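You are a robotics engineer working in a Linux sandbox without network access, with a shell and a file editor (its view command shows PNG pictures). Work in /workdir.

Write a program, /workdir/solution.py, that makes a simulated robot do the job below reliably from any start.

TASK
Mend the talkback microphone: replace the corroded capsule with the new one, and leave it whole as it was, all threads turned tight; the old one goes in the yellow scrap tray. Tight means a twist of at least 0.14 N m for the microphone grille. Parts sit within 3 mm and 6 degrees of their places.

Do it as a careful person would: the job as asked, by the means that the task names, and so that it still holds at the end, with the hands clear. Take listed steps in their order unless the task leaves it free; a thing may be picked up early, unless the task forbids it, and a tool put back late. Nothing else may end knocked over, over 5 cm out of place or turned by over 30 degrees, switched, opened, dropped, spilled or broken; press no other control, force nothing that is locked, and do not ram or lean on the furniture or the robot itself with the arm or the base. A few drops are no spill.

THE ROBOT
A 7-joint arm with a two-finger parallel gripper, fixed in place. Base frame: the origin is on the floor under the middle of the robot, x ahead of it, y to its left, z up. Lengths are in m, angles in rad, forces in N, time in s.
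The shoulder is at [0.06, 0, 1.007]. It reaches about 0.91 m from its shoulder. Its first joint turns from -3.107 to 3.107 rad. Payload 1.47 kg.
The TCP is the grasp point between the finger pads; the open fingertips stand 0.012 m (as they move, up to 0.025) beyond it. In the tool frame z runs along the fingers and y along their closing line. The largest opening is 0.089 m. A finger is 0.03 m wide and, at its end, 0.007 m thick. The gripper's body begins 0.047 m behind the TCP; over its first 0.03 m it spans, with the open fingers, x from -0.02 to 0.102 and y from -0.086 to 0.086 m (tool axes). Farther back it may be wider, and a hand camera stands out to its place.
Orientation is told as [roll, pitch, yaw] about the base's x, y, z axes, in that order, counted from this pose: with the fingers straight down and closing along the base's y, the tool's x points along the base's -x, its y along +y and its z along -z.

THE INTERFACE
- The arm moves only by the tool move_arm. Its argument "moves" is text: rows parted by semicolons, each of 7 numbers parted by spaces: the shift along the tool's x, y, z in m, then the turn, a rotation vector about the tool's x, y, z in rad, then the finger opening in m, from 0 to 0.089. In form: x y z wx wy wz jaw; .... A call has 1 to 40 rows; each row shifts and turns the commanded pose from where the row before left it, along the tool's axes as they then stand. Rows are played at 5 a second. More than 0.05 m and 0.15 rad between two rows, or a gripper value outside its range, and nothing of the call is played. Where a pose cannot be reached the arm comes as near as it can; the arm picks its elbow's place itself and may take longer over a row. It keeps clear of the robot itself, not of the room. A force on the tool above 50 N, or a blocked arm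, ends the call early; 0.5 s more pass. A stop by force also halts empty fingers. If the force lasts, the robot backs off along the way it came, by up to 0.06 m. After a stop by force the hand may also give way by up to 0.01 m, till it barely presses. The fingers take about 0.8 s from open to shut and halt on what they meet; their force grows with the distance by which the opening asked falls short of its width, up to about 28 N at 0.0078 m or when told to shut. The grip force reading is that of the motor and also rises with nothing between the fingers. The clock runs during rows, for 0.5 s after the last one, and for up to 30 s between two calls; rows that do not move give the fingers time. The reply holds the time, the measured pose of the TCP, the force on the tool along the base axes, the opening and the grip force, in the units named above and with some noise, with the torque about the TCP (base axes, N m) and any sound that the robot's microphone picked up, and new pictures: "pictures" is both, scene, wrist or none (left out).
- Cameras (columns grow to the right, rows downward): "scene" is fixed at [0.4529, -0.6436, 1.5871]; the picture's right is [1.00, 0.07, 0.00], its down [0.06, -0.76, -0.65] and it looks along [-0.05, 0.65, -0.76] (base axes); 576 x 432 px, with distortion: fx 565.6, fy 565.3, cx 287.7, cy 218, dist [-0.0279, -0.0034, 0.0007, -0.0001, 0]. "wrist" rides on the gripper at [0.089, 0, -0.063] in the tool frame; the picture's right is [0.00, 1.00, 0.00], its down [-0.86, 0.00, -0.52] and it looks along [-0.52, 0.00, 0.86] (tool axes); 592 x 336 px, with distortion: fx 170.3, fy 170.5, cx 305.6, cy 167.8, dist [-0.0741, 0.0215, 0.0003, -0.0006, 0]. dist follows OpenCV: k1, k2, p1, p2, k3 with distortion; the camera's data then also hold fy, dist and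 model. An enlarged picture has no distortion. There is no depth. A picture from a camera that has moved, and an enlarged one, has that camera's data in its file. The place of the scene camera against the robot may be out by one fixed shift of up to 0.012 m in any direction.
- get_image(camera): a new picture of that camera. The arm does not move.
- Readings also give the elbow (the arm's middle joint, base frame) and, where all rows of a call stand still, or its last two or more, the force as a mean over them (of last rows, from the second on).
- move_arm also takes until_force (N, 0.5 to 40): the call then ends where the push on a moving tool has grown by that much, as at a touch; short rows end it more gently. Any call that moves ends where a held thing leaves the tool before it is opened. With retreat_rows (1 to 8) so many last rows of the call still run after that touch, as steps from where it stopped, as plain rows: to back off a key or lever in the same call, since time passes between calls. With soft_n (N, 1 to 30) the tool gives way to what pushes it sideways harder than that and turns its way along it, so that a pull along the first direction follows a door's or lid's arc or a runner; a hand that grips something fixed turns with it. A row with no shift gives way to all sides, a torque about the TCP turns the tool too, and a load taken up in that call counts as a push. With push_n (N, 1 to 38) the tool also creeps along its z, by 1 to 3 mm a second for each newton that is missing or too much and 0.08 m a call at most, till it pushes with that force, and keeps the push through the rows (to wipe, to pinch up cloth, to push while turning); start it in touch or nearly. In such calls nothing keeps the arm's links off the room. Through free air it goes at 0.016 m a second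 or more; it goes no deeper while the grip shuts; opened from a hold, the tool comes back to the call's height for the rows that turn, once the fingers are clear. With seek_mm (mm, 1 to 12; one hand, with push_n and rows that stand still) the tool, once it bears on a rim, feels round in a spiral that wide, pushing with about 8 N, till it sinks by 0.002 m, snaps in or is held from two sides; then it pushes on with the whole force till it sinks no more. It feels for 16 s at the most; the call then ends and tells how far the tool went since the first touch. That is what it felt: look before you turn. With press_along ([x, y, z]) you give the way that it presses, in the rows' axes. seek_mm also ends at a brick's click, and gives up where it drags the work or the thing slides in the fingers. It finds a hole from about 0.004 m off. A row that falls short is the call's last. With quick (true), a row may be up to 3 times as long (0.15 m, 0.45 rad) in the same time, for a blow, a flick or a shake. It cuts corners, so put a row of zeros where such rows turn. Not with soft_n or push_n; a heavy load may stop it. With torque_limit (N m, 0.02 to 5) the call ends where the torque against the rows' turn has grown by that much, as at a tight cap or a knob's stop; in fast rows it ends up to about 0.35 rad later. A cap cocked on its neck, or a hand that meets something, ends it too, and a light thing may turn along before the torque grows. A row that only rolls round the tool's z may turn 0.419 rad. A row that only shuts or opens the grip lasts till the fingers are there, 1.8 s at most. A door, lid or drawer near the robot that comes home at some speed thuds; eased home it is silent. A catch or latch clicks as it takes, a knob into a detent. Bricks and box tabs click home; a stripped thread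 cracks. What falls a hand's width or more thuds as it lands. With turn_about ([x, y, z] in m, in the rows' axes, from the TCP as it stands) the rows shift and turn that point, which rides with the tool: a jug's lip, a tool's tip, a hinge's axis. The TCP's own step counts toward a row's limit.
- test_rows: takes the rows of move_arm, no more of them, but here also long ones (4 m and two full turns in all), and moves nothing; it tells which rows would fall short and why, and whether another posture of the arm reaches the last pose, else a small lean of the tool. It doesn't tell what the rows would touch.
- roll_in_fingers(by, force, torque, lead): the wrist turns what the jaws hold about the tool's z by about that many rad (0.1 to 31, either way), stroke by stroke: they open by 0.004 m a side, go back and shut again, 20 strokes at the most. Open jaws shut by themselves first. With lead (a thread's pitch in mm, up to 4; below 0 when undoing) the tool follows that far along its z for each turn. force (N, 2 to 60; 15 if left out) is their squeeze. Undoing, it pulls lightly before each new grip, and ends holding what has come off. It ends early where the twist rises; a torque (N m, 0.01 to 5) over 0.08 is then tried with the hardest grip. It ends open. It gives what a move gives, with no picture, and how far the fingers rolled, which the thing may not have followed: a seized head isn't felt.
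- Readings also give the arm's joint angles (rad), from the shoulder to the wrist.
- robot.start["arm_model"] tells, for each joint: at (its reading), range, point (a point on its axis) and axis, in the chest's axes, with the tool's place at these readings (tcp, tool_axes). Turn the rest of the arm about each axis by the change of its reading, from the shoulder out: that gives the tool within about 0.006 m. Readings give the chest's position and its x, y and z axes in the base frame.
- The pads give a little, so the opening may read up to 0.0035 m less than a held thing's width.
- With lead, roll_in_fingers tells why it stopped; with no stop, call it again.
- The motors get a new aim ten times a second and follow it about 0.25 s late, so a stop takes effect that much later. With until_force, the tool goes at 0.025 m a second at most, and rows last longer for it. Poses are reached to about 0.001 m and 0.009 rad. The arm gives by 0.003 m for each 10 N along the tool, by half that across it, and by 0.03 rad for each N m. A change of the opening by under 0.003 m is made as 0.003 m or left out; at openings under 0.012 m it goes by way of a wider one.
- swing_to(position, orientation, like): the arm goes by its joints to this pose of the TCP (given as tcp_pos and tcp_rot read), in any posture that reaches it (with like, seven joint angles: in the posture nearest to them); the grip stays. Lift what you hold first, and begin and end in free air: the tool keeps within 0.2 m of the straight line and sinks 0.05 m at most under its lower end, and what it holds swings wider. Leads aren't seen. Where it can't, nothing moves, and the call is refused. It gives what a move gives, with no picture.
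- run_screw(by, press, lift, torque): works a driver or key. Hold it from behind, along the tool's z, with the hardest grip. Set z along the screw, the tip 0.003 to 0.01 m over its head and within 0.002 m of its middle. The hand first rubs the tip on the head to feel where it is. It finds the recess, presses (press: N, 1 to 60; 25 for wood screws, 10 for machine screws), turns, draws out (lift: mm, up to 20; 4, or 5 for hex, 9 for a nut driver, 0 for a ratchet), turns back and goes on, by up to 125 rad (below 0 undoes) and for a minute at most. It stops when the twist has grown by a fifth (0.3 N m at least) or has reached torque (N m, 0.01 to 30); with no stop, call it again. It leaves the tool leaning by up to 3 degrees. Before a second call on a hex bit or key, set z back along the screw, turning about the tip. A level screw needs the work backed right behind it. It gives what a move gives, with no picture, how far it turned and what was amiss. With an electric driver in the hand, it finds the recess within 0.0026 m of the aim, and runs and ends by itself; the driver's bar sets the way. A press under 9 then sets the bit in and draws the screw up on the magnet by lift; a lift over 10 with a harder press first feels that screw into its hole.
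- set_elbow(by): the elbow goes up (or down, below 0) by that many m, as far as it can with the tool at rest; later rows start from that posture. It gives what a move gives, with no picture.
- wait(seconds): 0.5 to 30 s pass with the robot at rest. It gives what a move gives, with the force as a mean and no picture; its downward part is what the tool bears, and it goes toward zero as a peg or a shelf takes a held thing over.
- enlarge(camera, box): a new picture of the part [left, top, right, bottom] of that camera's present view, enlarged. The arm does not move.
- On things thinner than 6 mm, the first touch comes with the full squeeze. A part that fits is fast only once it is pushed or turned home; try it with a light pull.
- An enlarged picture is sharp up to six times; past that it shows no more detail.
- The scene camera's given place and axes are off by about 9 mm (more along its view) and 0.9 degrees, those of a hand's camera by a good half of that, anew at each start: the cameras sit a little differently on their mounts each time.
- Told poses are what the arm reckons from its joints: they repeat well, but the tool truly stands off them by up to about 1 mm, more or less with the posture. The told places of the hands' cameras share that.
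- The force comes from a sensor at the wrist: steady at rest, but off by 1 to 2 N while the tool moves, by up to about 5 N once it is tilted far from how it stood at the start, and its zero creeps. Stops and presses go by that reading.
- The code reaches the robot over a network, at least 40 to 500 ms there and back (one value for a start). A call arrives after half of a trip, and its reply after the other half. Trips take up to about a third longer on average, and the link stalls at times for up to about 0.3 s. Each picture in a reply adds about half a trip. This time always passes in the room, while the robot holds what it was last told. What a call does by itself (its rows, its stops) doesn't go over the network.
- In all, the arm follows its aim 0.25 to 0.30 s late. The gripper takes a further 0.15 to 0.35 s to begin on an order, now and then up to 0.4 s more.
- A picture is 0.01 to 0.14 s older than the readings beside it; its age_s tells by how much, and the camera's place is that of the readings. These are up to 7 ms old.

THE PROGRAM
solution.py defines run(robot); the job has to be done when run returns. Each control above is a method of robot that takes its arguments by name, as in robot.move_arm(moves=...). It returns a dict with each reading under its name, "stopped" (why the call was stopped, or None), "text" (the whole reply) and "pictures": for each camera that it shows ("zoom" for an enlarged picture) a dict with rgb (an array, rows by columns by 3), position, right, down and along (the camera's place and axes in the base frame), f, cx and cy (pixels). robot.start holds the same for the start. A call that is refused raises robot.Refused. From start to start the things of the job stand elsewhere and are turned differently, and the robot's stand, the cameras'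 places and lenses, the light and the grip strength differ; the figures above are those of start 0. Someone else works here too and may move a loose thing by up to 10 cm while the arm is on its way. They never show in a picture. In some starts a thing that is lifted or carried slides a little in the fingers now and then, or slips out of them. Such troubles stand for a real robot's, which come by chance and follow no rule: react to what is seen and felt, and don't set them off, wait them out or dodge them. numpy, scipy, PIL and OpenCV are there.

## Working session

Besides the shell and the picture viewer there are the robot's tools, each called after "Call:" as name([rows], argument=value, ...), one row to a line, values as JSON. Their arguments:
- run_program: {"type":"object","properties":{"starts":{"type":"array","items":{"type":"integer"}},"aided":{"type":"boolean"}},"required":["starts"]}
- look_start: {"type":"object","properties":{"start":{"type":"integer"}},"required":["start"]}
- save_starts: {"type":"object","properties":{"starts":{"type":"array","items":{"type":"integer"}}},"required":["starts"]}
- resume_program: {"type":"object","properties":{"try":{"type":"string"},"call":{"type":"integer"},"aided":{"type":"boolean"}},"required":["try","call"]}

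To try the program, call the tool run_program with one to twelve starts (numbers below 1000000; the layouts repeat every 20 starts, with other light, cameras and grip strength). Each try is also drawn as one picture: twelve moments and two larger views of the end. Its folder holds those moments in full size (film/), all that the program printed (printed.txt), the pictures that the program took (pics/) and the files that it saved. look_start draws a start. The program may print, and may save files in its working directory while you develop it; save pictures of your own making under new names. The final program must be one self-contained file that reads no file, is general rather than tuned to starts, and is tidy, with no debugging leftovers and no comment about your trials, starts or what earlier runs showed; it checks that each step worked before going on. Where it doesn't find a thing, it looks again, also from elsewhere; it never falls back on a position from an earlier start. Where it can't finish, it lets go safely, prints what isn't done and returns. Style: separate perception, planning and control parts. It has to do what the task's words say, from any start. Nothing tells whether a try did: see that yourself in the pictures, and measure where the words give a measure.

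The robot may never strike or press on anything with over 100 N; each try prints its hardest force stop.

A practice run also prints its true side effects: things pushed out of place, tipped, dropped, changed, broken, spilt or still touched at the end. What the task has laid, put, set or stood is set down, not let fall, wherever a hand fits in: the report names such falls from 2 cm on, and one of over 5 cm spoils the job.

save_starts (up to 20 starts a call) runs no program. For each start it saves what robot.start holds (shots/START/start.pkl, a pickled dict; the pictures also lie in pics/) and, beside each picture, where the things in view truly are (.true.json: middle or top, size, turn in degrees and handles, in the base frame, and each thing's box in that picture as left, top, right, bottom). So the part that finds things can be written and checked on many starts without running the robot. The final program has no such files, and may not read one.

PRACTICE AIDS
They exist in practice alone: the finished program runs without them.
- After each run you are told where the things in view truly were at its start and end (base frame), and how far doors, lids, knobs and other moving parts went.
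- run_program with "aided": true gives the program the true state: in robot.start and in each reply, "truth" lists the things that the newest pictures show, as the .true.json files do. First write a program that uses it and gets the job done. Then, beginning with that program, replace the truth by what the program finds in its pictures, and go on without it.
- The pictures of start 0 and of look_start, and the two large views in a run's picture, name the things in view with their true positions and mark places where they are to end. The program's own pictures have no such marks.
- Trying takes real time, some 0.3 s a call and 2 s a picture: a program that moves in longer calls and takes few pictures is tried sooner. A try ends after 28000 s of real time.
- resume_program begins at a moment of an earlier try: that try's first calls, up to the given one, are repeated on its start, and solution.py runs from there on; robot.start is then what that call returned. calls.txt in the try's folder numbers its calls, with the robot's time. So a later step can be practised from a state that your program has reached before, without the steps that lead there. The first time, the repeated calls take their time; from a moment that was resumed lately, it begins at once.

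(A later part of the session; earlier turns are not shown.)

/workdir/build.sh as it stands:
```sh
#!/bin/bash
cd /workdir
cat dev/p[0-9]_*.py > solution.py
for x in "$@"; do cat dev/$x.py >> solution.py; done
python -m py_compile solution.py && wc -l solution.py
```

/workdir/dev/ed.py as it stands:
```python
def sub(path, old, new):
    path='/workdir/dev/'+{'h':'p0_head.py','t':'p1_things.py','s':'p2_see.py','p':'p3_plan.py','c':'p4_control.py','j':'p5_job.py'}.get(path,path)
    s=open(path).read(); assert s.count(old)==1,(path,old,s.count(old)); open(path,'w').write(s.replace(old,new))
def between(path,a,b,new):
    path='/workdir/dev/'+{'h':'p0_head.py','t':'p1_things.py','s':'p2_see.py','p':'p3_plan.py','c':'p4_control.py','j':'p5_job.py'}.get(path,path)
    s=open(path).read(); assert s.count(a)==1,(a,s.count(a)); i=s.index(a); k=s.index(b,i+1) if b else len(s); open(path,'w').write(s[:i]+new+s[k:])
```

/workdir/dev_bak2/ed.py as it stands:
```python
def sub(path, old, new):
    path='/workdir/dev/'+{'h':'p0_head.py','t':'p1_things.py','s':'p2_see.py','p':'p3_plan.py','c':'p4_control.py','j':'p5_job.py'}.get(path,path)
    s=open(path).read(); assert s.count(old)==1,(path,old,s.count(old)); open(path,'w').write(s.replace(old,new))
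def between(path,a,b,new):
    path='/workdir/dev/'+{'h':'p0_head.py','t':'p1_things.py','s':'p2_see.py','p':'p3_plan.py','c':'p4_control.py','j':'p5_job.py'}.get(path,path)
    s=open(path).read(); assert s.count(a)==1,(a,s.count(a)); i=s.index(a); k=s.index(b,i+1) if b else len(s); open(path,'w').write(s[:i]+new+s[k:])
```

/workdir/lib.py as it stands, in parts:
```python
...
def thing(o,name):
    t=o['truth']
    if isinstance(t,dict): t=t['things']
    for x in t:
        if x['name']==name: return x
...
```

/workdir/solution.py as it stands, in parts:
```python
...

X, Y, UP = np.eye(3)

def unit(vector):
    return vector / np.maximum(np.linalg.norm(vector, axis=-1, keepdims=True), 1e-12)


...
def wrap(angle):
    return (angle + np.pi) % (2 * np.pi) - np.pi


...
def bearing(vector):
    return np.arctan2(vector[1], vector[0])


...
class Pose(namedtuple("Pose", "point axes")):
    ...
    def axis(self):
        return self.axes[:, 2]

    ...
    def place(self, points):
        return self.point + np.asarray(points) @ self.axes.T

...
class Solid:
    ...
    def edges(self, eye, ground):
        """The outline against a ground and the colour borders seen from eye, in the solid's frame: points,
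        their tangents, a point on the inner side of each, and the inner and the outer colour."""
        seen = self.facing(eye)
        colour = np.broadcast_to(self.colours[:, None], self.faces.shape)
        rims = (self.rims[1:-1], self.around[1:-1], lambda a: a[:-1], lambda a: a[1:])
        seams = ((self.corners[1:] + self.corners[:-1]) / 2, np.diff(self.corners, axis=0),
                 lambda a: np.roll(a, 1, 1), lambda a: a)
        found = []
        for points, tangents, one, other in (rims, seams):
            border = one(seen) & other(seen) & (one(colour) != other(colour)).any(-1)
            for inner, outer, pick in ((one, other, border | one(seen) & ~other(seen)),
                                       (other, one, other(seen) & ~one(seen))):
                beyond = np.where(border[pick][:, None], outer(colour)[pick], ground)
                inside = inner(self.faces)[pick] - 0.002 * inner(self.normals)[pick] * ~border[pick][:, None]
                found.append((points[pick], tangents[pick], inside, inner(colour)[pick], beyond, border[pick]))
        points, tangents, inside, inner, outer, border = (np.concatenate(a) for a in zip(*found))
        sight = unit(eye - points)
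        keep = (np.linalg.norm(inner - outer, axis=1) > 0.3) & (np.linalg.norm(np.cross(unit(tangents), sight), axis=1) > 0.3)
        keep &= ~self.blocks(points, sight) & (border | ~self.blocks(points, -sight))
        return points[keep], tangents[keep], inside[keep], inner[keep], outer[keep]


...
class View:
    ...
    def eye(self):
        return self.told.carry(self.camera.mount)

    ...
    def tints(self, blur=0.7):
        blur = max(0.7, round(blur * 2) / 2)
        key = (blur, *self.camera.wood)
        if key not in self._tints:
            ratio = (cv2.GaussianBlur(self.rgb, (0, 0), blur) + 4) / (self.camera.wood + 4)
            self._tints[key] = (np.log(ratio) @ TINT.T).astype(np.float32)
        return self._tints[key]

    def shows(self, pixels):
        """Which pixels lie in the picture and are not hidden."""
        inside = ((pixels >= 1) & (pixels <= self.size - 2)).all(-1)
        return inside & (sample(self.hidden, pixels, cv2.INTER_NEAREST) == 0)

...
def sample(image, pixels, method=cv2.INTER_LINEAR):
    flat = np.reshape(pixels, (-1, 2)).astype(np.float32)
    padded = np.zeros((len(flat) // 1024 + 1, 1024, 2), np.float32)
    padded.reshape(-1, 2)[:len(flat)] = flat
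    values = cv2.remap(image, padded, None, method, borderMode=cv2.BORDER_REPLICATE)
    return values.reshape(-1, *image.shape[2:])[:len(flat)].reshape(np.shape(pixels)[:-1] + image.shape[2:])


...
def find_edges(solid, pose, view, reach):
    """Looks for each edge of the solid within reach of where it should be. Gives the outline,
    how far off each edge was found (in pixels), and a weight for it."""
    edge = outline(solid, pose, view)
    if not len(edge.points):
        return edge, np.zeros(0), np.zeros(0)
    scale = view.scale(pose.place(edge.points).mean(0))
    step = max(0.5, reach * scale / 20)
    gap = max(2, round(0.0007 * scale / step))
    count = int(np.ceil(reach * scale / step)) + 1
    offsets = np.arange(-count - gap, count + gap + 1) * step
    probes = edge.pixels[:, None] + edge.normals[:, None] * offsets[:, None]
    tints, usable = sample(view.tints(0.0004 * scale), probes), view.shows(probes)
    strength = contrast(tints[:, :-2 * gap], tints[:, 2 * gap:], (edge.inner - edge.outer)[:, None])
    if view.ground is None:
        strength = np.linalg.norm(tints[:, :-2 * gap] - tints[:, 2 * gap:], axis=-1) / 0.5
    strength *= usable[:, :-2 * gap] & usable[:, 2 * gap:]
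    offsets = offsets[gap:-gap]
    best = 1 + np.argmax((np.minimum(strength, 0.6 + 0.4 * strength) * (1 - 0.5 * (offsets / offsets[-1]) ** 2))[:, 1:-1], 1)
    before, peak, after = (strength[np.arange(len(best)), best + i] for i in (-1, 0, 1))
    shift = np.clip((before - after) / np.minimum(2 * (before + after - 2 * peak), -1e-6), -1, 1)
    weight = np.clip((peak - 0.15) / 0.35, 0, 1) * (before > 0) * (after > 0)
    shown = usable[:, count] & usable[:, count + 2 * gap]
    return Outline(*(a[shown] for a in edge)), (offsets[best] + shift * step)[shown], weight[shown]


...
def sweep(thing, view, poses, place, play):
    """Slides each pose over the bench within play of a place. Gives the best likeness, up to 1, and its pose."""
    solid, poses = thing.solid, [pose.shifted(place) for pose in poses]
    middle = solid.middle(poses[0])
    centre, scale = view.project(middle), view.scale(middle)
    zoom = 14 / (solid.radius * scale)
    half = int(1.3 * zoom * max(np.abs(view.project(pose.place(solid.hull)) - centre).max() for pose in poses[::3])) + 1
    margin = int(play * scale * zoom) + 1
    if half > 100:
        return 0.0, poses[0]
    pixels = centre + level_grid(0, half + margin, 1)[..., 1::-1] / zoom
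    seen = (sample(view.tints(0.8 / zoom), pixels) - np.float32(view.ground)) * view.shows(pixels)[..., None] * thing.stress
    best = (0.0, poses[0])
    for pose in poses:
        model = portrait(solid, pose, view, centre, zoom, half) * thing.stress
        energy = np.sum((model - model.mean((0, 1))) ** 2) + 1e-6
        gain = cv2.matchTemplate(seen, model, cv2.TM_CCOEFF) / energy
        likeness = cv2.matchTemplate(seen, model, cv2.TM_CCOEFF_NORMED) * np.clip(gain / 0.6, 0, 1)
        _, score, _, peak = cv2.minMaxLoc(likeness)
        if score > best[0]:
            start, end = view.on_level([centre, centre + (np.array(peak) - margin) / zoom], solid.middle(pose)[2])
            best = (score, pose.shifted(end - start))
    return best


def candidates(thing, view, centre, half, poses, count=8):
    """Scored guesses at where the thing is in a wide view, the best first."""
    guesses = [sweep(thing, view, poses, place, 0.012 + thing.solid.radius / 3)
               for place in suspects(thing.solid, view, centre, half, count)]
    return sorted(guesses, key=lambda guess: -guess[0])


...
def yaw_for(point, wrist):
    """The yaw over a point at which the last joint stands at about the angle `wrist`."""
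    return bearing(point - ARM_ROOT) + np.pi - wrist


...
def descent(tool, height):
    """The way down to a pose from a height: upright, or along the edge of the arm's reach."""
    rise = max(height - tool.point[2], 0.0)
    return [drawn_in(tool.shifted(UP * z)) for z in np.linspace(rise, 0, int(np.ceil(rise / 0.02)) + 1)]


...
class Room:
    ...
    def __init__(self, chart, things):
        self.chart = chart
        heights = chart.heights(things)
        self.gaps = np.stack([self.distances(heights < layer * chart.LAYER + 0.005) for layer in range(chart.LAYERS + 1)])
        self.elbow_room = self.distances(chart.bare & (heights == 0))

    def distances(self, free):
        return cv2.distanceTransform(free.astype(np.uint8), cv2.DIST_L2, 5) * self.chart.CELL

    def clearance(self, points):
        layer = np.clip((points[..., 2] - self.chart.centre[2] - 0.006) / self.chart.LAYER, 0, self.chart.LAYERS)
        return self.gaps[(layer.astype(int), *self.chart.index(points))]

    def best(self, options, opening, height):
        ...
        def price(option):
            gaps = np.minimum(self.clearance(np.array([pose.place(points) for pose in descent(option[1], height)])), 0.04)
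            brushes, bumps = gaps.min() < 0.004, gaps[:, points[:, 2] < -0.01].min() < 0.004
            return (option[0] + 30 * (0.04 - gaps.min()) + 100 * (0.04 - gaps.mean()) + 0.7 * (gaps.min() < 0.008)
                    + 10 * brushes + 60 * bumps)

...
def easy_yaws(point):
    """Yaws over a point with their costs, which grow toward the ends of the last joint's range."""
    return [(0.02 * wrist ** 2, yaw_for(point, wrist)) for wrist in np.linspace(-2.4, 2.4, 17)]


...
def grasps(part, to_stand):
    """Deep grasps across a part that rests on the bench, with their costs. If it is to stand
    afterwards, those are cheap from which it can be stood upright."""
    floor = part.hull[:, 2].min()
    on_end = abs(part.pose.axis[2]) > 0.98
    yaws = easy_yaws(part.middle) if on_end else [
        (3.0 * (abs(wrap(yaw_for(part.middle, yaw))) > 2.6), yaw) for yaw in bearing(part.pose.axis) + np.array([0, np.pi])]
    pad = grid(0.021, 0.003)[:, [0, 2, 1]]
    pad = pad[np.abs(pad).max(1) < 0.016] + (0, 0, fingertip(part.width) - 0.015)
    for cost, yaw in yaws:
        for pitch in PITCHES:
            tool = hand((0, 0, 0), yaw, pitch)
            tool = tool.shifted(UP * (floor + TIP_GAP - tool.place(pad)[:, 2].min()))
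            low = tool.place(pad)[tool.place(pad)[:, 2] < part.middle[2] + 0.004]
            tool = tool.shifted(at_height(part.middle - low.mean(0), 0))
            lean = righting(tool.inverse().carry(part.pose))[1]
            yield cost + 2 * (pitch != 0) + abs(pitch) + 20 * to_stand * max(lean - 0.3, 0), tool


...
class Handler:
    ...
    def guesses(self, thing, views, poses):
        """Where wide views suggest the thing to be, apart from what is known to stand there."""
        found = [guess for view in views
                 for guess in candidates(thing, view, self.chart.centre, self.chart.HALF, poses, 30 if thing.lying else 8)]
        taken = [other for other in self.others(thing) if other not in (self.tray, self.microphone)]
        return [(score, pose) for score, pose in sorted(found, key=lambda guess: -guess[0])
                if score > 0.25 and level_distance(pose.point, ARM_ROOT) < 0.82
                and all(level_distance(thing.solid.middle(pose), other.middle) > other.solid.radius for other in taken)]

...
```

```bash
cd /workdir/dev && PYTHONPATH=. python3 - <<'P'
from ed import *
sub('h',"X, Y, UP = np.eye(3)","Y, UP = np.eye(3)[1:]")
sub('t',"""        keep = (np.linalg.norm(inner - outer, axis=1) > 0.3) & (np.linalg.norm(np.cross(unit(tangents), sight), axis=1) > 0.3)
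""","""        keep = np.linalg.norm(inner - outer, axis=1) > 0.3
        keep &= np.linalg.norm(np.cross(unit(tangents), sight), axis=1) > 0.3
""")
sub('s',"""    best = 1 + np.argmax((np.minimum(strength, 0.6 + 0.4 * strength) * (1 - 0.5 * (offsets / offsets[-1]) ** 2))[:, 1:-1], 1)
""","""    merit = np.minimum(strength, 0.6 + 0.4 * strength) * (1 - 0.5 * (offsets / offsets[-1]) ** 2)
    best = 1 + np.argmax(merit[:, 1:-1], 1)
""")
sub('s',"""    seen = (sample(view.tints(0.8 / zoom), pixels) - np.float32(view.ground)) * view.shows(pixels)[..., None] * thing.stress
""","""    seen = sample(view.tints(0.8 / zoom), pixels) - np.float32(view.ground)
    seen *= view.shows(pixels)[..., None] * thing.stress
""")
sub('p',"""        self.gaps = np.stack([self.distances(heights < layer * chart.LAYER + 0.005) for layer in range(chart.LAYERS + 1)])
""","""        self.gaps = np.stack([self.distances(heights < layer * chart.LAYER + 0.005)
                              for layer in range(chart.LAYERS + 1)])
""")
sub('p',"""            gaps = np.minimum(self.clearance(np.array([pose.place(points) for pose in descent(option[1], height)])), 0.04)
""","""            swept = np.array([pose.place(points) for pose in descent(option[1], height)])
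            gaps = np.minimum(self.clearance(swept), 0.04)
""")
sub('p',"""    on_end = abs(part.pose.axis[2]) > 0.98
    yaws = easy_yaws(part.middle) if on_end else [
        (3.0 * (abs(wrap(yaw_for(part.middle, yaw))) > 2.6), yaw) for yaw in bearing(part.pose.axis) + np.array([0, np.pi])]
""","""    if abs(part.pose.axis[2]) > 0.98:
        yaws = easy_yaws(part.middle)
    else:
        yaws = [(3.0 * (abs(wrap(yaw_for(part.middle, yaw))) > 2.6), yaw)
                for yaw in bearing(part.pose.axis) + np.array([0, np.pi])]
""")
sub('j',"""        found = [guess for view in views
                 for guess in candidates(thing, view, self.chart.centre, self.chart.HALF, poses, 30 if thing.lying else 8)]
""","""        count = 30 if thing.lying else 8
        found = [guess for view in views
                 for guess in candidates(thing, view, self.chart.centre, self.chart.HALF, poses, count)]
""")
P
cd ..; ./build.sh; awk 'length>120' solution.py | wc -l; python3 -c "import solution"; python3 -c "
import numpy as np
a=np.ones((3,3,3),np.float32)-np.float32((0,0,0)); a*=np.ones((3,3),bool)[...,None]*np.array((1,1,1),np.float32); print(a.dtype)"; cp solution.py dev/good_v2.py
```

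```text
1626 solution.py
0
float32
```

Call:
run_program(starts=[316,317,318,319,320,321,322,323,324,325])

```text
start 316: the program ran to its end; ended at 516 s after 274 calls; force stops 0; side effects: none; picture: runs/037_start316/film.png
truly, at the start (base frame, m): talkback microphone middle [0.593, -0.221, 0.916], turned -163.0 degrees; new capsule middle [0.731, -0.194, 0.865], turned -123.0 degrees; microphone grille middle [0.593, -0.221, 0.996], turned -163.0 degrees; yellow scrap tray top [0.757, -0.063, 0.854], turned -135.0 degrees
truly, at the end (base frame, m): talkback microphone middle [0.593, -0.221, 0.916], turned -163.0 degrees; microphone grille middle [0.593, -0.221, 0.996], turned 21.0 degrees; corroded capsule middle [0.746, -0.061, 0.869], turned 178.0 degrees; yellow scrap tray top [0.757, -0.063, 0.854], turned -135.0 degrees; pickup bobbin middle [0.728, -0.346, 0.858], turned 35.0 degrees; pickup bobbin middle [0.658, -0.417, 0.858], turned 49.0 degrees; vacuum tube middle [0.835, -0.239, 0.884], turned -135.0 degrees; yellow scrap tray middle [0.757, -0.063, 0.862], turned -135.0 degrees; pickup winder reset button middle [0.801, -0.426, 0.924], slid to -0.0 (shut 0.0, open 0.003); pickup winder start button middle [0.773, -0.454, 0.924], slid to -0.0 (shut 0.0, open 0.003); vacuum tube middle [0.868, -0.207, 0.884], turned -135.0 degrees; copper wire spool middle [0.584, -0.491, 0.87], turned -45.0 degrees; pickup winder turns knob middle [0.746, -0.505, 0.929], turned to 0.0 degrees (shut 0.0, open 270.0); tube tester test button middle [0.905, -0.332, 0.934], slid to -0.0 (shut 0.0, open 0.003); vacuum tube middle [0.9, -0.174, 0.884], turned -135.0 degrees; pickup winder speed knob middle [0.704, -0.548, 0.929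], turned to 0.0 degrees (shut 0.0, open 270.0)
truly, parts that move: pickup winder start button slides from 0 (shut) to 3 (open) mm: -0 at the start, -0 to -0 on the way, -0 at the end; pickup winder reset button slides from 0 (shut) to 3 (open) mm: -0 at the start, -0 to -0 on the way, -0 at the end; pickup winder turns knob turns from 0 (shut) to 270 (open) degrees: 0 at the start, 0 to 0 on the way, 0 at the end; tube tester test button slides from 0 (shut) to 3 (open) mm: -0 at the start, -0 to -0 on the way, -0 at the end; pickup winder speed knob turns from 0 (shut) to 270 (open) degrees: 0 at the start, 0 to 0 on the way, 0 at the end; tube tester heater knob turns from 0 (shut) to 270 (open) degrees: 0 at the start, 0 to 0 on the way, 0 at the end; tube tester power switch turns from 0 (shut) to 50 (open) degrees: -0 at the start, -0 to -0 on the way, -0 at the end; pickup winder power switch turns from 0 (shut) to 50 (open) degrees: -0 at the start, -0 to -0 on the way, -0 at the end
Done: find the microphone, the tray and the new capsule.
Done: unscrew the grille.
Done: lift off the liner.
Done: pull the corroded capsule.
Done: put the corroded capsule in the scrap tray.
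Done: set the new capsule on its peg.
Done: press the new capsule home.
Done: put the liner back.
Done: screw the grille on.
The grille is tight at 0.23 N m.
Done: turn the grille tight.
The microphone is mended.

start 317: the program ran to its end; ended at 592 s after 300 calls; force stops 0; side effects: none; picture: runs/037_start317/film.png
truly, at the start (base frame, m): talkback microphone middle [0.578, -0.169, 0.916], turned -167.0 degrees; new capsule middle [0.553, -0.329, 0.865], turned -173.0 degrees; microphone grille middle [0.578, -0.169, 0.996], turned -167.0 degrees; yellow scrap tray top [0.721, -0.099, 0.854], turned -135.0 degrees
truly, at the end (base frame, m): talkback microphone middle [0.577, -0.169, 0.916], turned -167.0 degrees; microphone grille middle [0.577, -0.169, 0.996], turned -53.0 degrees; corroded capsule middle [0.725, -0.098, 0.869], turned -19.0 degrees; yellow scrap tray top [0.722, -0.099, 0.854], turned -135.0 degrees; yellow scrap tray middle [0.722, -0.099, 0.862], turned -135.0 degrees; vacuum tube middle [0.8, -0.275, 0.884], turned -135.0 degrees; vacuum tube middle [0.832, -0.242, 0.884], turned -135.0 degrees; pickup bobbin middle [0.693, -0.382, 0.858], turned 35.0 degrees; vacuum tube middle [0.865, -0.21, 0.884], turned -135.0 degrees; tube holder block middle [0.849, -0.226, 0.86], turned -45.0 degrees; pickup bobbin middle [0.622, -0.452, 0.858], turned 49.0 degrees; vacuum tube middle [0.897, -0.177, 0.884], turned -135.0 degrees; tube tester test button middle [0.87, -0.367, 0.934], slid to -0.0 (shut 0.0, open 0.003); pickup winder reset button middle [0.766, -0.461, 0.924], slid to -0.0 (shut 0.0, open 0.003); pickup winder start button middle [0.738, -0.49, 0.924], slid to -0.0 (shut 0.0, open 0.003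); tube tester heater knob middle [0.955, -0.29, 0.939], turned to 0.0 degrees (shut 0.0, open 270.0)
truly, parts that move: pickup winder reset button slides from 0 (shut) to 3 (open) mm: -0 at the start, -0 to -0 on the way, -0 at the end; tube tester test button slides from 0 (shut) to 3 (open) mm: -0 at the start, -0 to -0 on the way, -0 at the end; pickup winder start button slides from 0 (shut) to 3 (open) mm: -0 at the start, -0 to -0 on the way, -0 at the end; pickup winder turns knob turns from 0 (shut) to 270 (open) degrees: 0 at the start, 0 to 0 on the way, 0 at the end; pickup winder speed knob turns from 0 (shut) to 270 (open) degrees: 0 at the start, 0 to 0 on the way, 0 at the end; pickup winder power switch turns from 0 (shut) to 50 (open) degrees: -0 at the start, -0 to -0 on the way, -0 at the end; tube tester heater knob turns from 0 (shut) to 270 (open) degrees: 0 at the start, 0 to 0 on the way, 0 at the end; tube tester power switch turns from 0 (shut) to 50 (open) degrees: -0 at the start, -0 to -0 on the way, -0 at the end
Done: find the microphone, the tray and the new capsule.
Done: unscrew the grille.
Done: lift off the liner.
Done: pull the corroded capsule.
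Done: put the corroded capsule in the scrap tray.
Done: set the new capsule on its peg.
Done: press the new capsule home.
Setback: the liner is not where it was.
Done: put the liner back.
Done: screw the grille on.
The grille is tight at 0.22 N m.
Done: turn the grille tight.
The microphone is mended.

start 318: the program ran to its end; ended at 529 s after 272 calls; force stops 0; side effects: none; picture: runs/037_start318/film.png
truly, at the start (base frame, m): talkback microphone middle [0.469, -0.283, 0.916], turned -109.0 degrees; new capsule middle [0.323, -0.369, 0.865], turned 74.0 degrees; microphone grille middle [0.469, -0.283, 0.996], turned -109.0 degrees; yellow scrap tray top [0.615, -0.205, 0.854], turned -135.0 degrees; yellow scrap tray middle [0.615, -0.205, 0.862], turned -135.0 degrees
truly, at the end (base frame, m): talkback microphone middle [0.468, -0.283, 0.916], turned -109.0 degrees; microphone grille middle [0.468, -0.283, 0.996], turned -169.0 degrees; corroded capsule middle [0.616, -0.207, 0.869], turned -128.0 degrees; yellow scrap tray top [0.616, -0.205, 0.854], turned -135.0 degrees; yellow scrap tray middle [0.616, -0.205, 0.862], turned -135.0 degrees; vacuum tube middle [0.694, -0.381, 0.884], turned -135.0 degrees; pickup bobbin middle [0.587, -0.488, 0.858], turned 35.0 degrees; vacuum tube middle [0.726, -0.348, 0.884], turned -135.0 degrees; vacuum tube middle [0.759, -0.316, 0.884], turned -135.0 degrees; tube holder block middle [0.743, -0.332, 0.86], turned -45.0 degrees; pickup bobbin middle [0.516, -0.558, 0.858], turned 49.0 degrees; pickup winder reset button middle [0.66, -0.568, 0.924], slid to -0.0 (shut 0.0, open 0.003); tube tester test button middle [0.764, -0.473, 0.934], slid to -0.0 (shut 0.0, open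 0.003); vacuum tube middle [0.791, -0.283, 0.884], turned -135.0 degrees; pickup winder start button middle [0.632, -0.596, 0.924], slid to -0.0 (shut 0.0, open 0.003); copper wire spool middle [0.442, -0.633, 0.87], turned -45.0 degrees
truly, parts that move: pickup winder reset button slides from 0 (shut) to 3 (open) mm: -0 at the start, -0 to -0 on the way, -0 at the end; tube tester test button slides from 0 (shut) to 3 (open) mm: -0 at the start, -0 to -0 on the way, -0 at the end; pickup winder start button slides from 0 (shut) to 3 (open) mm: -0 at the start, -0 to -0 on the way, -0 at the end; pickup winder turns knob turns from 0 (shut) to 270 (open) degrees: 0 at the start, 0 to 0 on the way, 0 at the end; pickup winder speed knob turns from 0 (shut) to 270 (open) degrees: 0 at the start, 0 to 0 on the way, 0 at the end; pickup winder power switch turns from 0 (shut) to 50 (open) degrees: -0 at the start, -0 to -0 on the way, -0 at the end; tube tester heater knob turns from 0 (shut) to 270 (open) degrees: 0 at the start, 0 to 0 on the way, 0 at the end; tube tester power switch turns from 0 (shut) to 50 (open) degrees: -0 at the start, -0 to -0 on the way, -0 at the end
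Done: find the microphone, the tray and the new capsule.
Done: unscrew the grille.
Done: lift off the liner.
Done: pull the corroded capsule.
Done: put the corroded capsule in the scrap tray.
Done: set the new capsule on its peg.
Done: press the new capsule home.
Done: put the liner back.
Done: screw the grille on.
The grille is tight at 0.21 N m.
Done: turn the grille tight.
The microphone is mended.

start 319: the program ran to its end; ended at 657 s after 309 calls; force stops 0; side effects: none; picture: runs/037_start319/film.png
truly, at the start (base frame, m): talkback microphone middle [0.451, -0.166, 0.916], turned -132.0 degrees; new capsule middle [0.403, -0.254, 0.865], turned 142.0 degrees; microphone grille middle [0.451, -0.166, 0.996], turned -132.0 degrees; yellow scrap tray top [0.615, -0.063, 0.854], turned -135.0 degrees
truly, at the end (base frame, m): talkback microphone middle [0.451, -0.166, 0.916], turned -132.0 degrees; microphone grille middle [0.451, -0.166, 0.996], turned 61.0 degrees; corroded capsule middle [0.616, -0.063, 0.869], turned 23.0 degrees; yellow scrap tray top [0.616, -0.063, 0.854], turned -135.0 degrees; yellow scrap tray middle [0.616, -0.063, 0.862], turned -135.0 degrees; vacuum tube middle [0.694, -0.239, 0.884], turned -135.0 degrees; pickup bobbin middle [0.587, -0.346, 0.858], turned 35.0 degrees; vacuum tube middle [0.726, -0.207, 0.884], turned -135.0 degrees; pickup bobbin middle [0.516, -0.417, 0.858], turned 49.0 degrees; pickup winder reset button middle [0.66, -0.426, 0.924], slid to -0.0 (shut 0.0, open 0.003); vacuum tube middle [0.759, -0.174, 0.884], turned -135.0 degrees; pickup winder start button middle [0.632, -0.454, 0.924], slid to -0.0 (shut 0.0, open 0.003); tube holder block middle [0.743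, -0.191, 0.86], turned -45.0 degrees; tube tester test button middle [0.764, -0.332, 0.934], slid to -0.0 (shut 0.0, open 0.003); copper wire spool middle [0.442, -0.491, 0.87], turned -45.0 degrees; vacuum tube middle [0.791, -0.142, 0.884], turned -135.0 degrees
truly, parts that move: pickup winder reset button slides from 0 (shut) to 3 (open) mm: -0 at the start, -0 to -0 on the way, -0 at the end; pickup winder start button slides from 0 (shut) to 3 (open) mm: -0 at the start, -0 to -0 on the way, -0 at the end; tube tester test button slides from 0 (shut) to 3 (open) mm: -0 at the start, -0 to -0 on the way, -0 at the end; pickup winder turns knob turns from 0 (shut) to 270 (open) degrees: 0 at the start, 0 to 0 on the way, 0 at the end; pickup winder speed knob turns from 0 (shut) to 270 (open) degrees: 0 at the start, 0 to 0 on the way, 0 at the end; pickup winder power switch turns from 0 (shut) to 50 (open) degrees: -0 at the start, -0 to -0 on the way, -0 at the end; tube tester heater knob turns from 0 (shut) to 270 (open) degrees: 0 at the start, 0 to 0 on the way, 0 at the end; tube tester power switch turns from 0 (shut) to 50 (open) degrees: -0 at the start, -0 to -0 on the way, -0 at the end
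Done: find the microphone, the tray and the new capsule.
Done: unscrew the grille.
Done: lift off the liner.
Done: pull the corroded capsule.
Done: put the corroded capsule in the scrap tray.
Done: set the new capsule on its peg.
Done: press the new capsule home.
Setback: the arm was stopped (stopped in row 5: the held thing left the tool; the commanded pose is now the measured one).
Done: put the liner back.
Done: screw the grille on.
The grille is tight at 0.21 N m.
Done: turn the grille tight.
The microphone is mended.

start 320: the program ran to its end; ended at 559 s after 300 calls; force stops 0; side effects: none; picture: runs/037_start320/film.png
truly, at the start (base frame, m): talkback microphone middle [0.45, -0.223, 0.916], turned -105.0 degrees; new capsule middle [0.552, -0.311, 0.865], turned -19.0 degrees; microphone grille middle [0.45, -0.223, 0.996], turned -105.0 degrees; yellow scrap tray top [0.615, -0.134, 0.854], turned -135.0 degrees
truly, at the end (base frame, m): talkback microphone middle [0.45, -0.223, 0.916], turned -104.0 degrees; microphone grille middle [0.45, -0.223, 0.996], turned 26.0 degrees; corroded capsule middle [0.618, -0.133, 0.869], turned -105.0 degrees; yellow scrap tray top [0.616, -0.134, 0.854], turned -135.0 degrees; yellow scrap tray middle [0.616, -0.134, 0.862], turned -135.0 degrees; vacuum tube middle [0.694, -0.31, 0.884], turned -135.0 degrees; pickup bobbin middle [0.587, -0.417, 0.858], turned 35.0 degrees; vacuum tube middle [0.726, -0.278, 0.884], turned -135.0 degrees; pickup bobbin middle [0.516, -0.488, 0.858], turned 49.0 degrees; vacuum tube middle [0.759, -0.245, 0.884], turned -135.0 degrees; tube holder block middle [0.743, -0.261, 0.86], turned -45.0 degrees; pickup winder reset button middle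 [0.66, -0.497, 0.924], slid to -0.0 (shut 0.0, open 0.003); pickup winder start button middle [0.632, -0.525, 0.924], slid to -0.0 (shut 0.0, open 0.003); tube tester test button middle [0.764, -0.403, 0.934], slid to -0.0 (shut 0.0, open 0.003); vacuum tube middle [0.791, -0.213, 0.884], turned -135.0 degrees; copper wire spool middle [0.442, -0.562, 0.87], turned -45.0 degrees
truly, parts that move: pickup winder reset button slides from 0 (shut) to 3 (open) mm: -0 at the start, -0 to -0 on the way, -0 at the end; tube tester test button slides from 0 (shut) to 3 (open) mm: -0 at the start, -0 to -0 on the way, -0 at the end; pickup winder start button slides from 0 (shut) to 3 (open) mm: -0 at the start, -0 to -0 on the way, -0 at the end; pickup winder turns knob turns from 0 (shut) to 270 (open) degrees: 0 at the start, 0 to 0 on the way, 0 at the end; pickup winder speed knob turns from 0 (shut) to 270 (open) degrees: 0 at the start, 0 to 0 on the way, 0 at the end; tube tester heater knob turns from 0 (shut) to 270 (open) degrees: 0 at the start, 0 to 0 on the way, 0 at the end; tube tester power switch turns from 0 (shut) to 50 (open) degrees: -0 at the start, -0 to -0 on the way, -0 at the end; pickup winder power switch turns from 0 (shut) to 50 (open) degrees: -0 at the start, -0 to -0 on the way, -0 at the end
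Done: find the microphone, the tray and the new capsule.
Done: unscrew the grille.
Done: lift off the liner.
Done: pull the corroded capsule.
Done: put the corroded capsule in the scrap tray.
Done: set the new capsule on its peg.
Done: press the new capsule home.
Setback: the liner is not where it was.
Done: put the liner back.
Done: screw the grille on.
The grille is tight at 0.21 N m.
Done: turn the grille tight.
The microphone is mended.

start 321: the program ran to its end; ended at 632 s after 286 calls; force stops 0; side effects: none; picture: runs/037_start321/film.png
truly, at the start (base frame, m): talkback microphone middle [0.562, -0.339, 0.916], turned -168.0 degrees; new capsule middle [0.461, -0.407, 0.865], turned -58.0 degrees; microphone grille middle [0.562, -0.339, 0.996], turned -168.0 degrees; yellow scrap tray top [0.686, -0.205, 0.854], turned -135.0 degrees
truly, at the end (base frame, m): talkback microphone middle [0.562, -0.339, 0.916], turned -168.0 degrees; microphone grille middle [0.562, -0.339, 0.996], turned 20.0 degrees; corroded capsule middle [0.686, -0.206, 0.869], turned -169.0 degrees; yellow scrap tray top [0.687, -0.205, 0.854], turned -135.0 degrees; vacuum tube middle [0.765, -0.381, 0.884], turned -135.0 degrees; pickup bobbin middle [0.658, -0.488, 0.858], turned 35.0 degrees; yellow scrap tray middle [0.687, -0.205, 0.862], turned -135.0 degrees; vacuum tube middle [0.797, -0.348, 0.884], turned -135.0 degrees; pickup bobbin middle [0.587, -0.558, 0.858], turned 49.0 degrees; pickup winder reset button middle [0.731, -0.568, 0.924], slid to -0.0 (shut 0.0, open 0.003); pickup winder start button middle [0.702, -0.596, 0.924], slid to -0.0 (shut 0.0, open 0.003); vacuum tube middle [0.83, -0.316, 0.884], turned -135.0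 degrees; tube tester test button middle [0.835, -0.473, 0.934], slid to -0.0 (shut 0.0, open 0.003); tube holder block middle [0.813, -0.332, 0.86], turned -45.0 degrees; pickup winder turns knob middle [0.676, -0.647, 0.929], turned to 0.0 degrees (shut 0.0, open 270.0); vacuum tube middle [0.862, -0.283, 0.884], turned -135.0 degrees
truly, parts that move: pickup winder reset button slides from 0 (shut) to 3 (open) mm: -0 at the start, -0 to -0 on the way, -0 at the end; pickup winder start button slides from 0 (shut) to 3 (open) mm: -0 at the start, -0 to -0 on the way, -0 at the end; tube tester test button slides from 0 (shut) to 3 (open) mm: -0 at the start, -0 to -0 on the way, -0 at the end; pickup winder turns knob turns from 0 (shut) to 270 (open) degrees: 0 at the start, 0 to 0 on the way, 0 at the end; pickup winder power switch turns from 0 (shut) to 50 (open) degrees: -0 at the start, -0 to -0 on the way, -0 at the end; pickup winder speed knob turns from 0 (shut) to 270 (open) degrees: 0 at the start, 0 to 0 on the way, 0 at the end
Done: find the microphone, the tray and the new capsule.
Done: unscrew the grille.
Done: lift off the liner.
Done: pull the corroded capsule.
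Done: put the corroded capsule in the scrap tray.
Done: set the new capsule on its peg.
Done: press the new capsule home.
Done: put the liner back.
Done: screw the grille on.
The grille is tight at 0.23 N m.
Done: turn the grille tight.
The microphone is mended.

start 322: the program ran to its end; ended at 674 s after 342 calls; force stops 0; side effects: none; picture: runs/037_start322/film.png
truly, at the start (base frame, m): talkback microphone middle [0.508, -0.321, 0.916], turned -139.0 degrees; new capsule middle [0.453, -0.406, 0.865], turned -48.0 degrees; microphone grille middle [0.508, -0.321, 0.996], turned -139.0 degrees; yellow scrap tray top [0.651, -0.169, 0.854], turned -135.0 degrees
truly, at the end (base frame, m): talkback microphone middle [0.508, -0.321, 0.916], turned -139.0 degrees; microphone grille middle [0.508, -0.321, 0.996], turned 57.0 degrees; corroded capsule middle [0.65, -0.168, 0.869], turned -138.0 degrees; yellow scrap tray top [0.651, -0.17, 0.854], turned -135.0 degrees; pickup bobbin middle [0.622, -0.452, 0.858], turned 35.0 degrees; vacuum tube middle [0.729, -0.345, 0.884], turned -135.0 degrees; pickup bobbin middle [0.552, -0.523, 0.858], turned 49.0 degrees; yellow scrap tray middle [0.651, -0.17, 0.862], turned -135.0 degrees; pickup winder reset button middle [0.695, -0.532, 0.924], slid to -0.0 (shut 0.0, open 0.003); vacuum tube middle [0.762, -0.313, 0.884], turned -135.0 degrees; pickup winder start button middle [0.667, -0.56, 0.924], slid to -0.0 (shut 0.0, open 0.003); tube tester test button middle [0.799, -0.438, 0.934], slid to -0.0 (shut 0.0, open 0.003); pickup winder turns knob middle [0.64, -0.611, 0.929], turned to 0.0 degrees (shut 0.0, open 270.0); vacuum tube middle [0.794, -0.28, 0.884], turned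 -135.0 degrees; copper wire spool middle [0.478, -0.597, 0.87], turned -45.0 degrees; tube holder block middle [0.778, -0.297, 0.86], turned -45.0 degrees
truly, parts that move: pickup winder reset button slides from 0 (shut) to 3 (open) mm: -0 at the start, -0 to -0 on the way, -0 at the end; pickup winder start button slides from 0 (shut) to 3 (open) mm: -0 at the start, -0 to -0 on the way, -0 at the end; tube tester test button slides from 0 (shut) to 3 (open) mm: -0 at the start, -0 to -0 on the way, -0 at the end; pickup winder turns knob turns from 0 (shut) to 270 (open) degrees: 0 at the start, 0 to 0 on the way, 0 at the end; pickup winder speed knob turns from 0 (shut) to 270 (open) degrees: 0 at the start, 0 to 0 on the way, 0 at the end; pickup winder power switch turns from 0 (shut) to 50 (open) degrees: -0 at the start, -0 to -0 on the way, -0 at the end; tube tester heater knob turns from 0 (shut) to 270 (open) degrees: 0 at the start, 0 to 0 on the way, 0 at the end
Done: find the microphone, the tray and the new capsule.
Done: unscrew the grille.
Done: lift off the liner.
Done: pull the corroded capsule.
Done: put the corroded capsule in the scrap tray.
Done: set the new capsule on its peg.
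Done: press the new capsule home.
Setback: the liner is not seated.
Done: put the liner back.
Done: screw the grille on.
The grille is tight at 0.22 N m.
Done: turn the grille tight.
The microphone is mended.

start 323: the program ran to its end; ended at 625 s after 273 calls; force stops 0; side effects: none; picture: runs/037_start323/film.png
truly, at the start (base frame, m): talkback microphone middle [0.643, -0.215, 0.916], turned -135.0 degrees; new capsule middle [0.528, -0.324, 0.865], turned -87.0 degrees; microphone grille middle [0.643, -0.215, 0.996], turned -135.0 degrees; yellow scrap tray top [0.721, -0.099, 0.854], turned -135.0 degrees; yellow scrap tray middle [0.721, -0.099, 0.862], turned -135.0 degrees
truly, at the end (base frame, m): talkback microphone middle [0.644, -0.215, 0.916], turned -135.0 degrees; microphone grille middle [0.644, -0.215, 0.996], turned 36.0 degrees; corroded capsule middle [0.72, -0.099, 0.869], turned -157.0 degrees; yellow scrap tray top [0.722, -0.099, 0.854], turned -135.0 degrees; vacuum tube middle [0.8, -0.275, 0.884], turned -135.0 degrees; yellow scrap tray middle [0.722, -0.099, 0.862], turned -135.0 degrees; vacuum tube middle [0.832, -0.243, 0.884], turned -135.0 degrees; pickup bobbin middle [0.693, -0.382, 0.858], turned 35.0 degrees; vacuum tube middle [0.865, -0.21, 0.884], turned -135.0 degrees; tube holder block middle [0.849, -0.226, 0.86], turned -45.0 degrees; tube tester test button middle [0.87, -0.368, 0.934], slid to -0.0 (shut 0.0, open 0.003); pickup winder reset button middle [0.766, -0.462, 0.924], slid to -0.0 (shut 0.0, open 0.003); pickup bobbin middle [0.622, -0.453, 0.858], turned 49.0 degrees; pickup winder start button middle [0.738, -0.49, 0.924], slid to -0.0 (shut 0.0, open 0.003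); vacuum tube middle [0.897, -0.177, 0.884], turned -135.0 degrees; tube tester heater knob middle [0.955, -0.29, 0.939], turned to 0.0 degrees (shut 0.0, open 270.0)
truly, parts that move: tube tester test button slides from 0 (shut) to 3 (open) mm: -0 at the start, -0 to -0 on the way, -0 at the end; pickup winder reset button slides from 0 (shut) to 3 (open) mm: -0 at the start, -0 to -0 on the way, -0 at the end; pickup winder start button slides from 0 (shut) to 3 (open) mm: -0 at the start, -0 to -0 on the way, -0 at the end; tube tester heater knob turns from 0 (shut) to 270 (open) degrees: 0 at the start, 0 to 0 on the way, 0 at the end; pickup winder turns knob turns from 0 (shut) to 270 (open) degrees: 0 at the start, 0 to 0 on the way, 0 at the end; pickup winder speed knob turns from 0 (shut) to 270 (open) degrees: 0 at the start, 0 to 0 on the way, 0 at the end; pickup winder power switch turns from 0 (shut) to 50 (open) degrees: -0 at the start, -0 to -0 on the way, -0 at the end
Done: find the microphone, the tray and the new capsule.
Done: unscrew the grille.
Done: lift off the liner.
Done: pull the corroded capsule.
Done: put the corroded capsule in the scrap tray.
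Done: set the new capsule on its peg.
Done: press the new capsule home.
Done: put the liner back.
Done: screw the grille on.
The grille is tight at 0.23 N m.
Done: turn the grille tight.
The microphone is mended.

start 324: the program ran to its end; ended at 553 s after 277 calls; force stops 0; side effects: none; picture: runs/037_start324/film.png
truly, at the start (base frame, m): talkback microphone middle [0.555, -0.341, 0.916], turned -139.0 degrees; new capsule middle [0.383, -0.482, 0.865], turned 45.0 degrees; microphone grille middle [0.555, -0.341, 0.996], turned -139.0 degrees; yellow scrap tray top [0.615, -0.205, 0.854], turned -135.0 degrees
truly, at the end (base frame, m): talkback microphone middle [0.555, -0.341, 0.916], turned -138.0 degrees; microphone grille middle [0.555, -0.341, 0.996], turned -126.0 degrees; corroded capsule middle [0.616, -0.206, 0.869], turned -161.0 degrees; yellow scrap tray top [0.616, -0.205, 0.854], turned -135.0 degrees; vacuum tube middle [0.694, -0.381, 0.884], turned -135.0 degrees; vacuum tube middle [0.726, -0.348, 0.884], turned -135.0 degrees; yellow scrap tray middle [0.616, -0.205, 0.862], turned -135.0 degrees; pickup bobbin middle [0.587, -0.488, 0.858], turned 35.0 degrees; tube tester test button middle [0.764, -0.473, 0.934], slid to -0.0 (shut 0.0, open 0.003); vacuum tube middle [0.759, -0.316, 0.884], turned -135.0 degrees; pickup winder reset button middle [0.66, -0.568, 0.924], slid to -0.0 (shut 0.0, open 0.003); tube holder block middle [0.743, -0.332, 0.86], turned -45.0 degrees; pickup winder start button middle [0.632, -0.596, 0.924], slid to -0.0 (shut 0.0, open 0.003); vacuum tube middle [0.791, -0.283, 0.884], turned -135.0 degrees; pickup bobbin middle [0.516, -0.558, 0.858], turned 49.0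 degrees; tube tester heater knob middle [0.849, -0.396, 0.939], turned to 0.0 degrees (shut 0.0, open 270.0)
truly, parts that move: tube tester test button slides from 0 (shut) to 3 (open) mm: -0 at the start, -0 to -0 on the way, -0 at the end; pickup winder reset button slides from 0 (shut) to 3 (open) mm: -0 at the start, -0 to -0 on the way, -0 at the end; pickup winder start button slides from 0 (shut) to 3 (open) mm: -0 at the start, -0 to -0 on the way, -0 at the end; tube tester heater knob turns from 0 (shut) to 270 (open) degrees: 0 at the start, 0 to 0 on the way, 0 at the end; pickup winder turns knob turns from 0 (shut) to 270 (open) degrees: 0 at the start, 0 to 0 on the way, 0 at the end; pickup winder speed knob turns from 0 (shut) to 270 (open) degrees: 0 at the start, 0 to 0 on the way, 0 at the end; pickup winder power switch turns from 0 (shut) to 50 (open) degrees: -0 at the start, -0 to -0 on the way, -0 at the end
Done: find the microphone, the tray and the new capsule.
Done: unscrew the grille.
Done: lift off the liner.
Done: pull the corroded capsule.
Done: put the corroded capsule in the scrap tray.
Done: set the new capsule on its peg.
Done: press the new capsule home.
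Done: put the liner back.
Done: screw the grille on.
The grille is tight at 0.21 N m.
Done: turn the grille tight.
The microphone is mended.

start 325: the program ran to its end; ended at 648 s after 279 calls; force stops 0; side effects: none; picture: runs/037_start325/film.png
truly, at the start (base frame, m): talkback microphone middle [0.631, -0.194, 0.916], turned 158.0 degrees; new capsule middle [0.434, -0.194, 0.865], turned -155.0 degrees; microphone grille middle [0.631, -0.194, 0.996], turned 158.0 degrees; yellow scrap tray top [0.721, -0.028, 0.854], turned -135.0 degrees
truly, at the end (base frame, m): talkback microphone middle [0.631, -0.194, 0.916], turned 158.0 degrees; microphone grille middle [0.631, -0.194, 0.996], turned -33.0 degrees; corroded capsule middle [0.721, -0.029, 0.869], turned 140.0 degrees; yellow scrap tray top [0.722, -0.028, 0.854], turned -135.0 degrees; vacuum tube middle [0.8, -0.204, 0.884], turned -135.0 degrees; pickup bobbin middle [0.693, -0.311, 0.858], turned 35.0 degrees; pickup winder reset button middle [0.766, -0.391, 0.924], slid to -0.0 (shut 0.0, open 0.003); vacuum tube middle [0.832, -0.171, 0.884], turned -135.0 degrees; pickup winder start button middle [0.738, -0.419, 0.924], slid to -0.0 (shut 0.0, open 0.003); tube tester test button middle [0.87, -0.297, 0.934], slid to -0.0 (shut 0.0, open 0.003); pickup bobbin middle [0.622, -0.382, 0.858], turned 49.0 degrees; yellow scrap tray middle [0.722, -0.028, 0.862], turned -135.0 degrees; vacuum tube middle [0.865, -0.139, 0.884], turned -135.0 degrees; tube holder block middle [0.849, -0.155, 0.86], turned -45.0 degrees; pickup winder turns knob middle [0.711, -0.47, 0.929], turned to 0.0 degrees (shut 0.0, open 270.0); vacuum tube middle [0.897, -0.106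, 0.884], turned -135.0 degrees
truly, parts that move: pickup winder reset button slides from 0 (shut) to 3 (open) mm: -0 at the start, -0 to -0 on the way, -0 at the end; pickup winder start button slides from 0 (shut) to 3 (open) mm: -0 at the start, -0 to -0 on the way, -0 at the end; tube tester test button slides from 0 (shut) to 3 (open) mm: -0 at the start, -0 to -0 on the way, -0 at the end; pickup winder turns knob turns from 0 (shut) to 270 (open) degrees: 0 at the start, 0 to 0 on the way, 0 at the end; pickup winder speed knob turns from 0 (shut) to 270 (open) degrees: 0 at the start, 0 to 0 on the way, 0 at the end; pickup winder power switch turns from 0 (shut) to 50 (open) degrees: -0 at the start, -0 to -0 on the way, -0 at the end; tube tester heater knob turns from 0 (shut) to 270 (open) degrees: 0 at the start, 0 to 0 on the way, 0 at the end
Done: find the microphone, the tray and the new capsule.
Done: unscrew the grille.
Done: lift off the liner.
Done: pull the corroded capsule.
Done: put the corroded capsule in the scrap tray.
Done: set the new capsule on its peg.
Done: press the new capsule home.
Done: put the liner back.
Done: screw the grille on.
The grille is tight at 0.24 N m.
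Done: turn the grille tight.
The microphone is mended.
```

```bash
cd /workdir; ls runs/037_start319 runs/037_start319/pics | head -80; head -5 runs/037_start319/calls.txt | cut -c1-300; grep -n "left the tool" runs/037_start319/calls.txt | cut -c1-300
```

```text
runs/037_start319:
calls.txt
film
film.png
pics
printed.txt
solution.py

runs/037_start319/pics:
000_scene.json
000_scene.png
000_wrist.json
000_wrist.png
005_wrist.json
005_wrist.png
008_wrist.json
008_wrist.png
017_wrist.json
017_wrist.png
018_zoom.json
018_zoom.png
020_wrist.json
020_wrist.png
021_zoom.json
021_zoom.png
024_wrist.json
024_wrist.png
025_zoom.json
025_zoom.png
027_wrist.json
027_wrist.png
028_zoom.json
028_zoom.png
029_scene.json
029_scene.png
034_zoom.json
034_zoom.png
071_wrist.json
071_wrist.png
082_zoom.json
082_zoom.png
090_zoom.json
090_zoom.png
097_wrist.json
097_wrist.png
108_zoom.json
108_zoom.png
116_zoom.json
116_zoom.png
126_zoom.json
126_zoom.png
130_zoom.json
130_zoom.png
137_zoom.json
137_zoom.png
140_zoom.json
140_zoom.png
148_zoom.json
148_zoom.png
149_wrist.json
149_wrist.png
153_zoom.json
153_zoom.png
159_zoom.json
159_zoom.png
160_zoom.json
160_zoom.png
177_zoom.json
177_zoom.png
183_zoom.json
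183_zoom.png
195_zoom.json
195_zoom.png
208_zoom.json
208_zoom.png
216_zoom.json
216_zoom.png
217_wrist.json
217_wrist.png
221_zoom.json
1 1.1 s move_arm
2 2.3 s move_arm
3 7.2 s move_arm
4 7.5 s get_image
5 13.4 s move_arm
```

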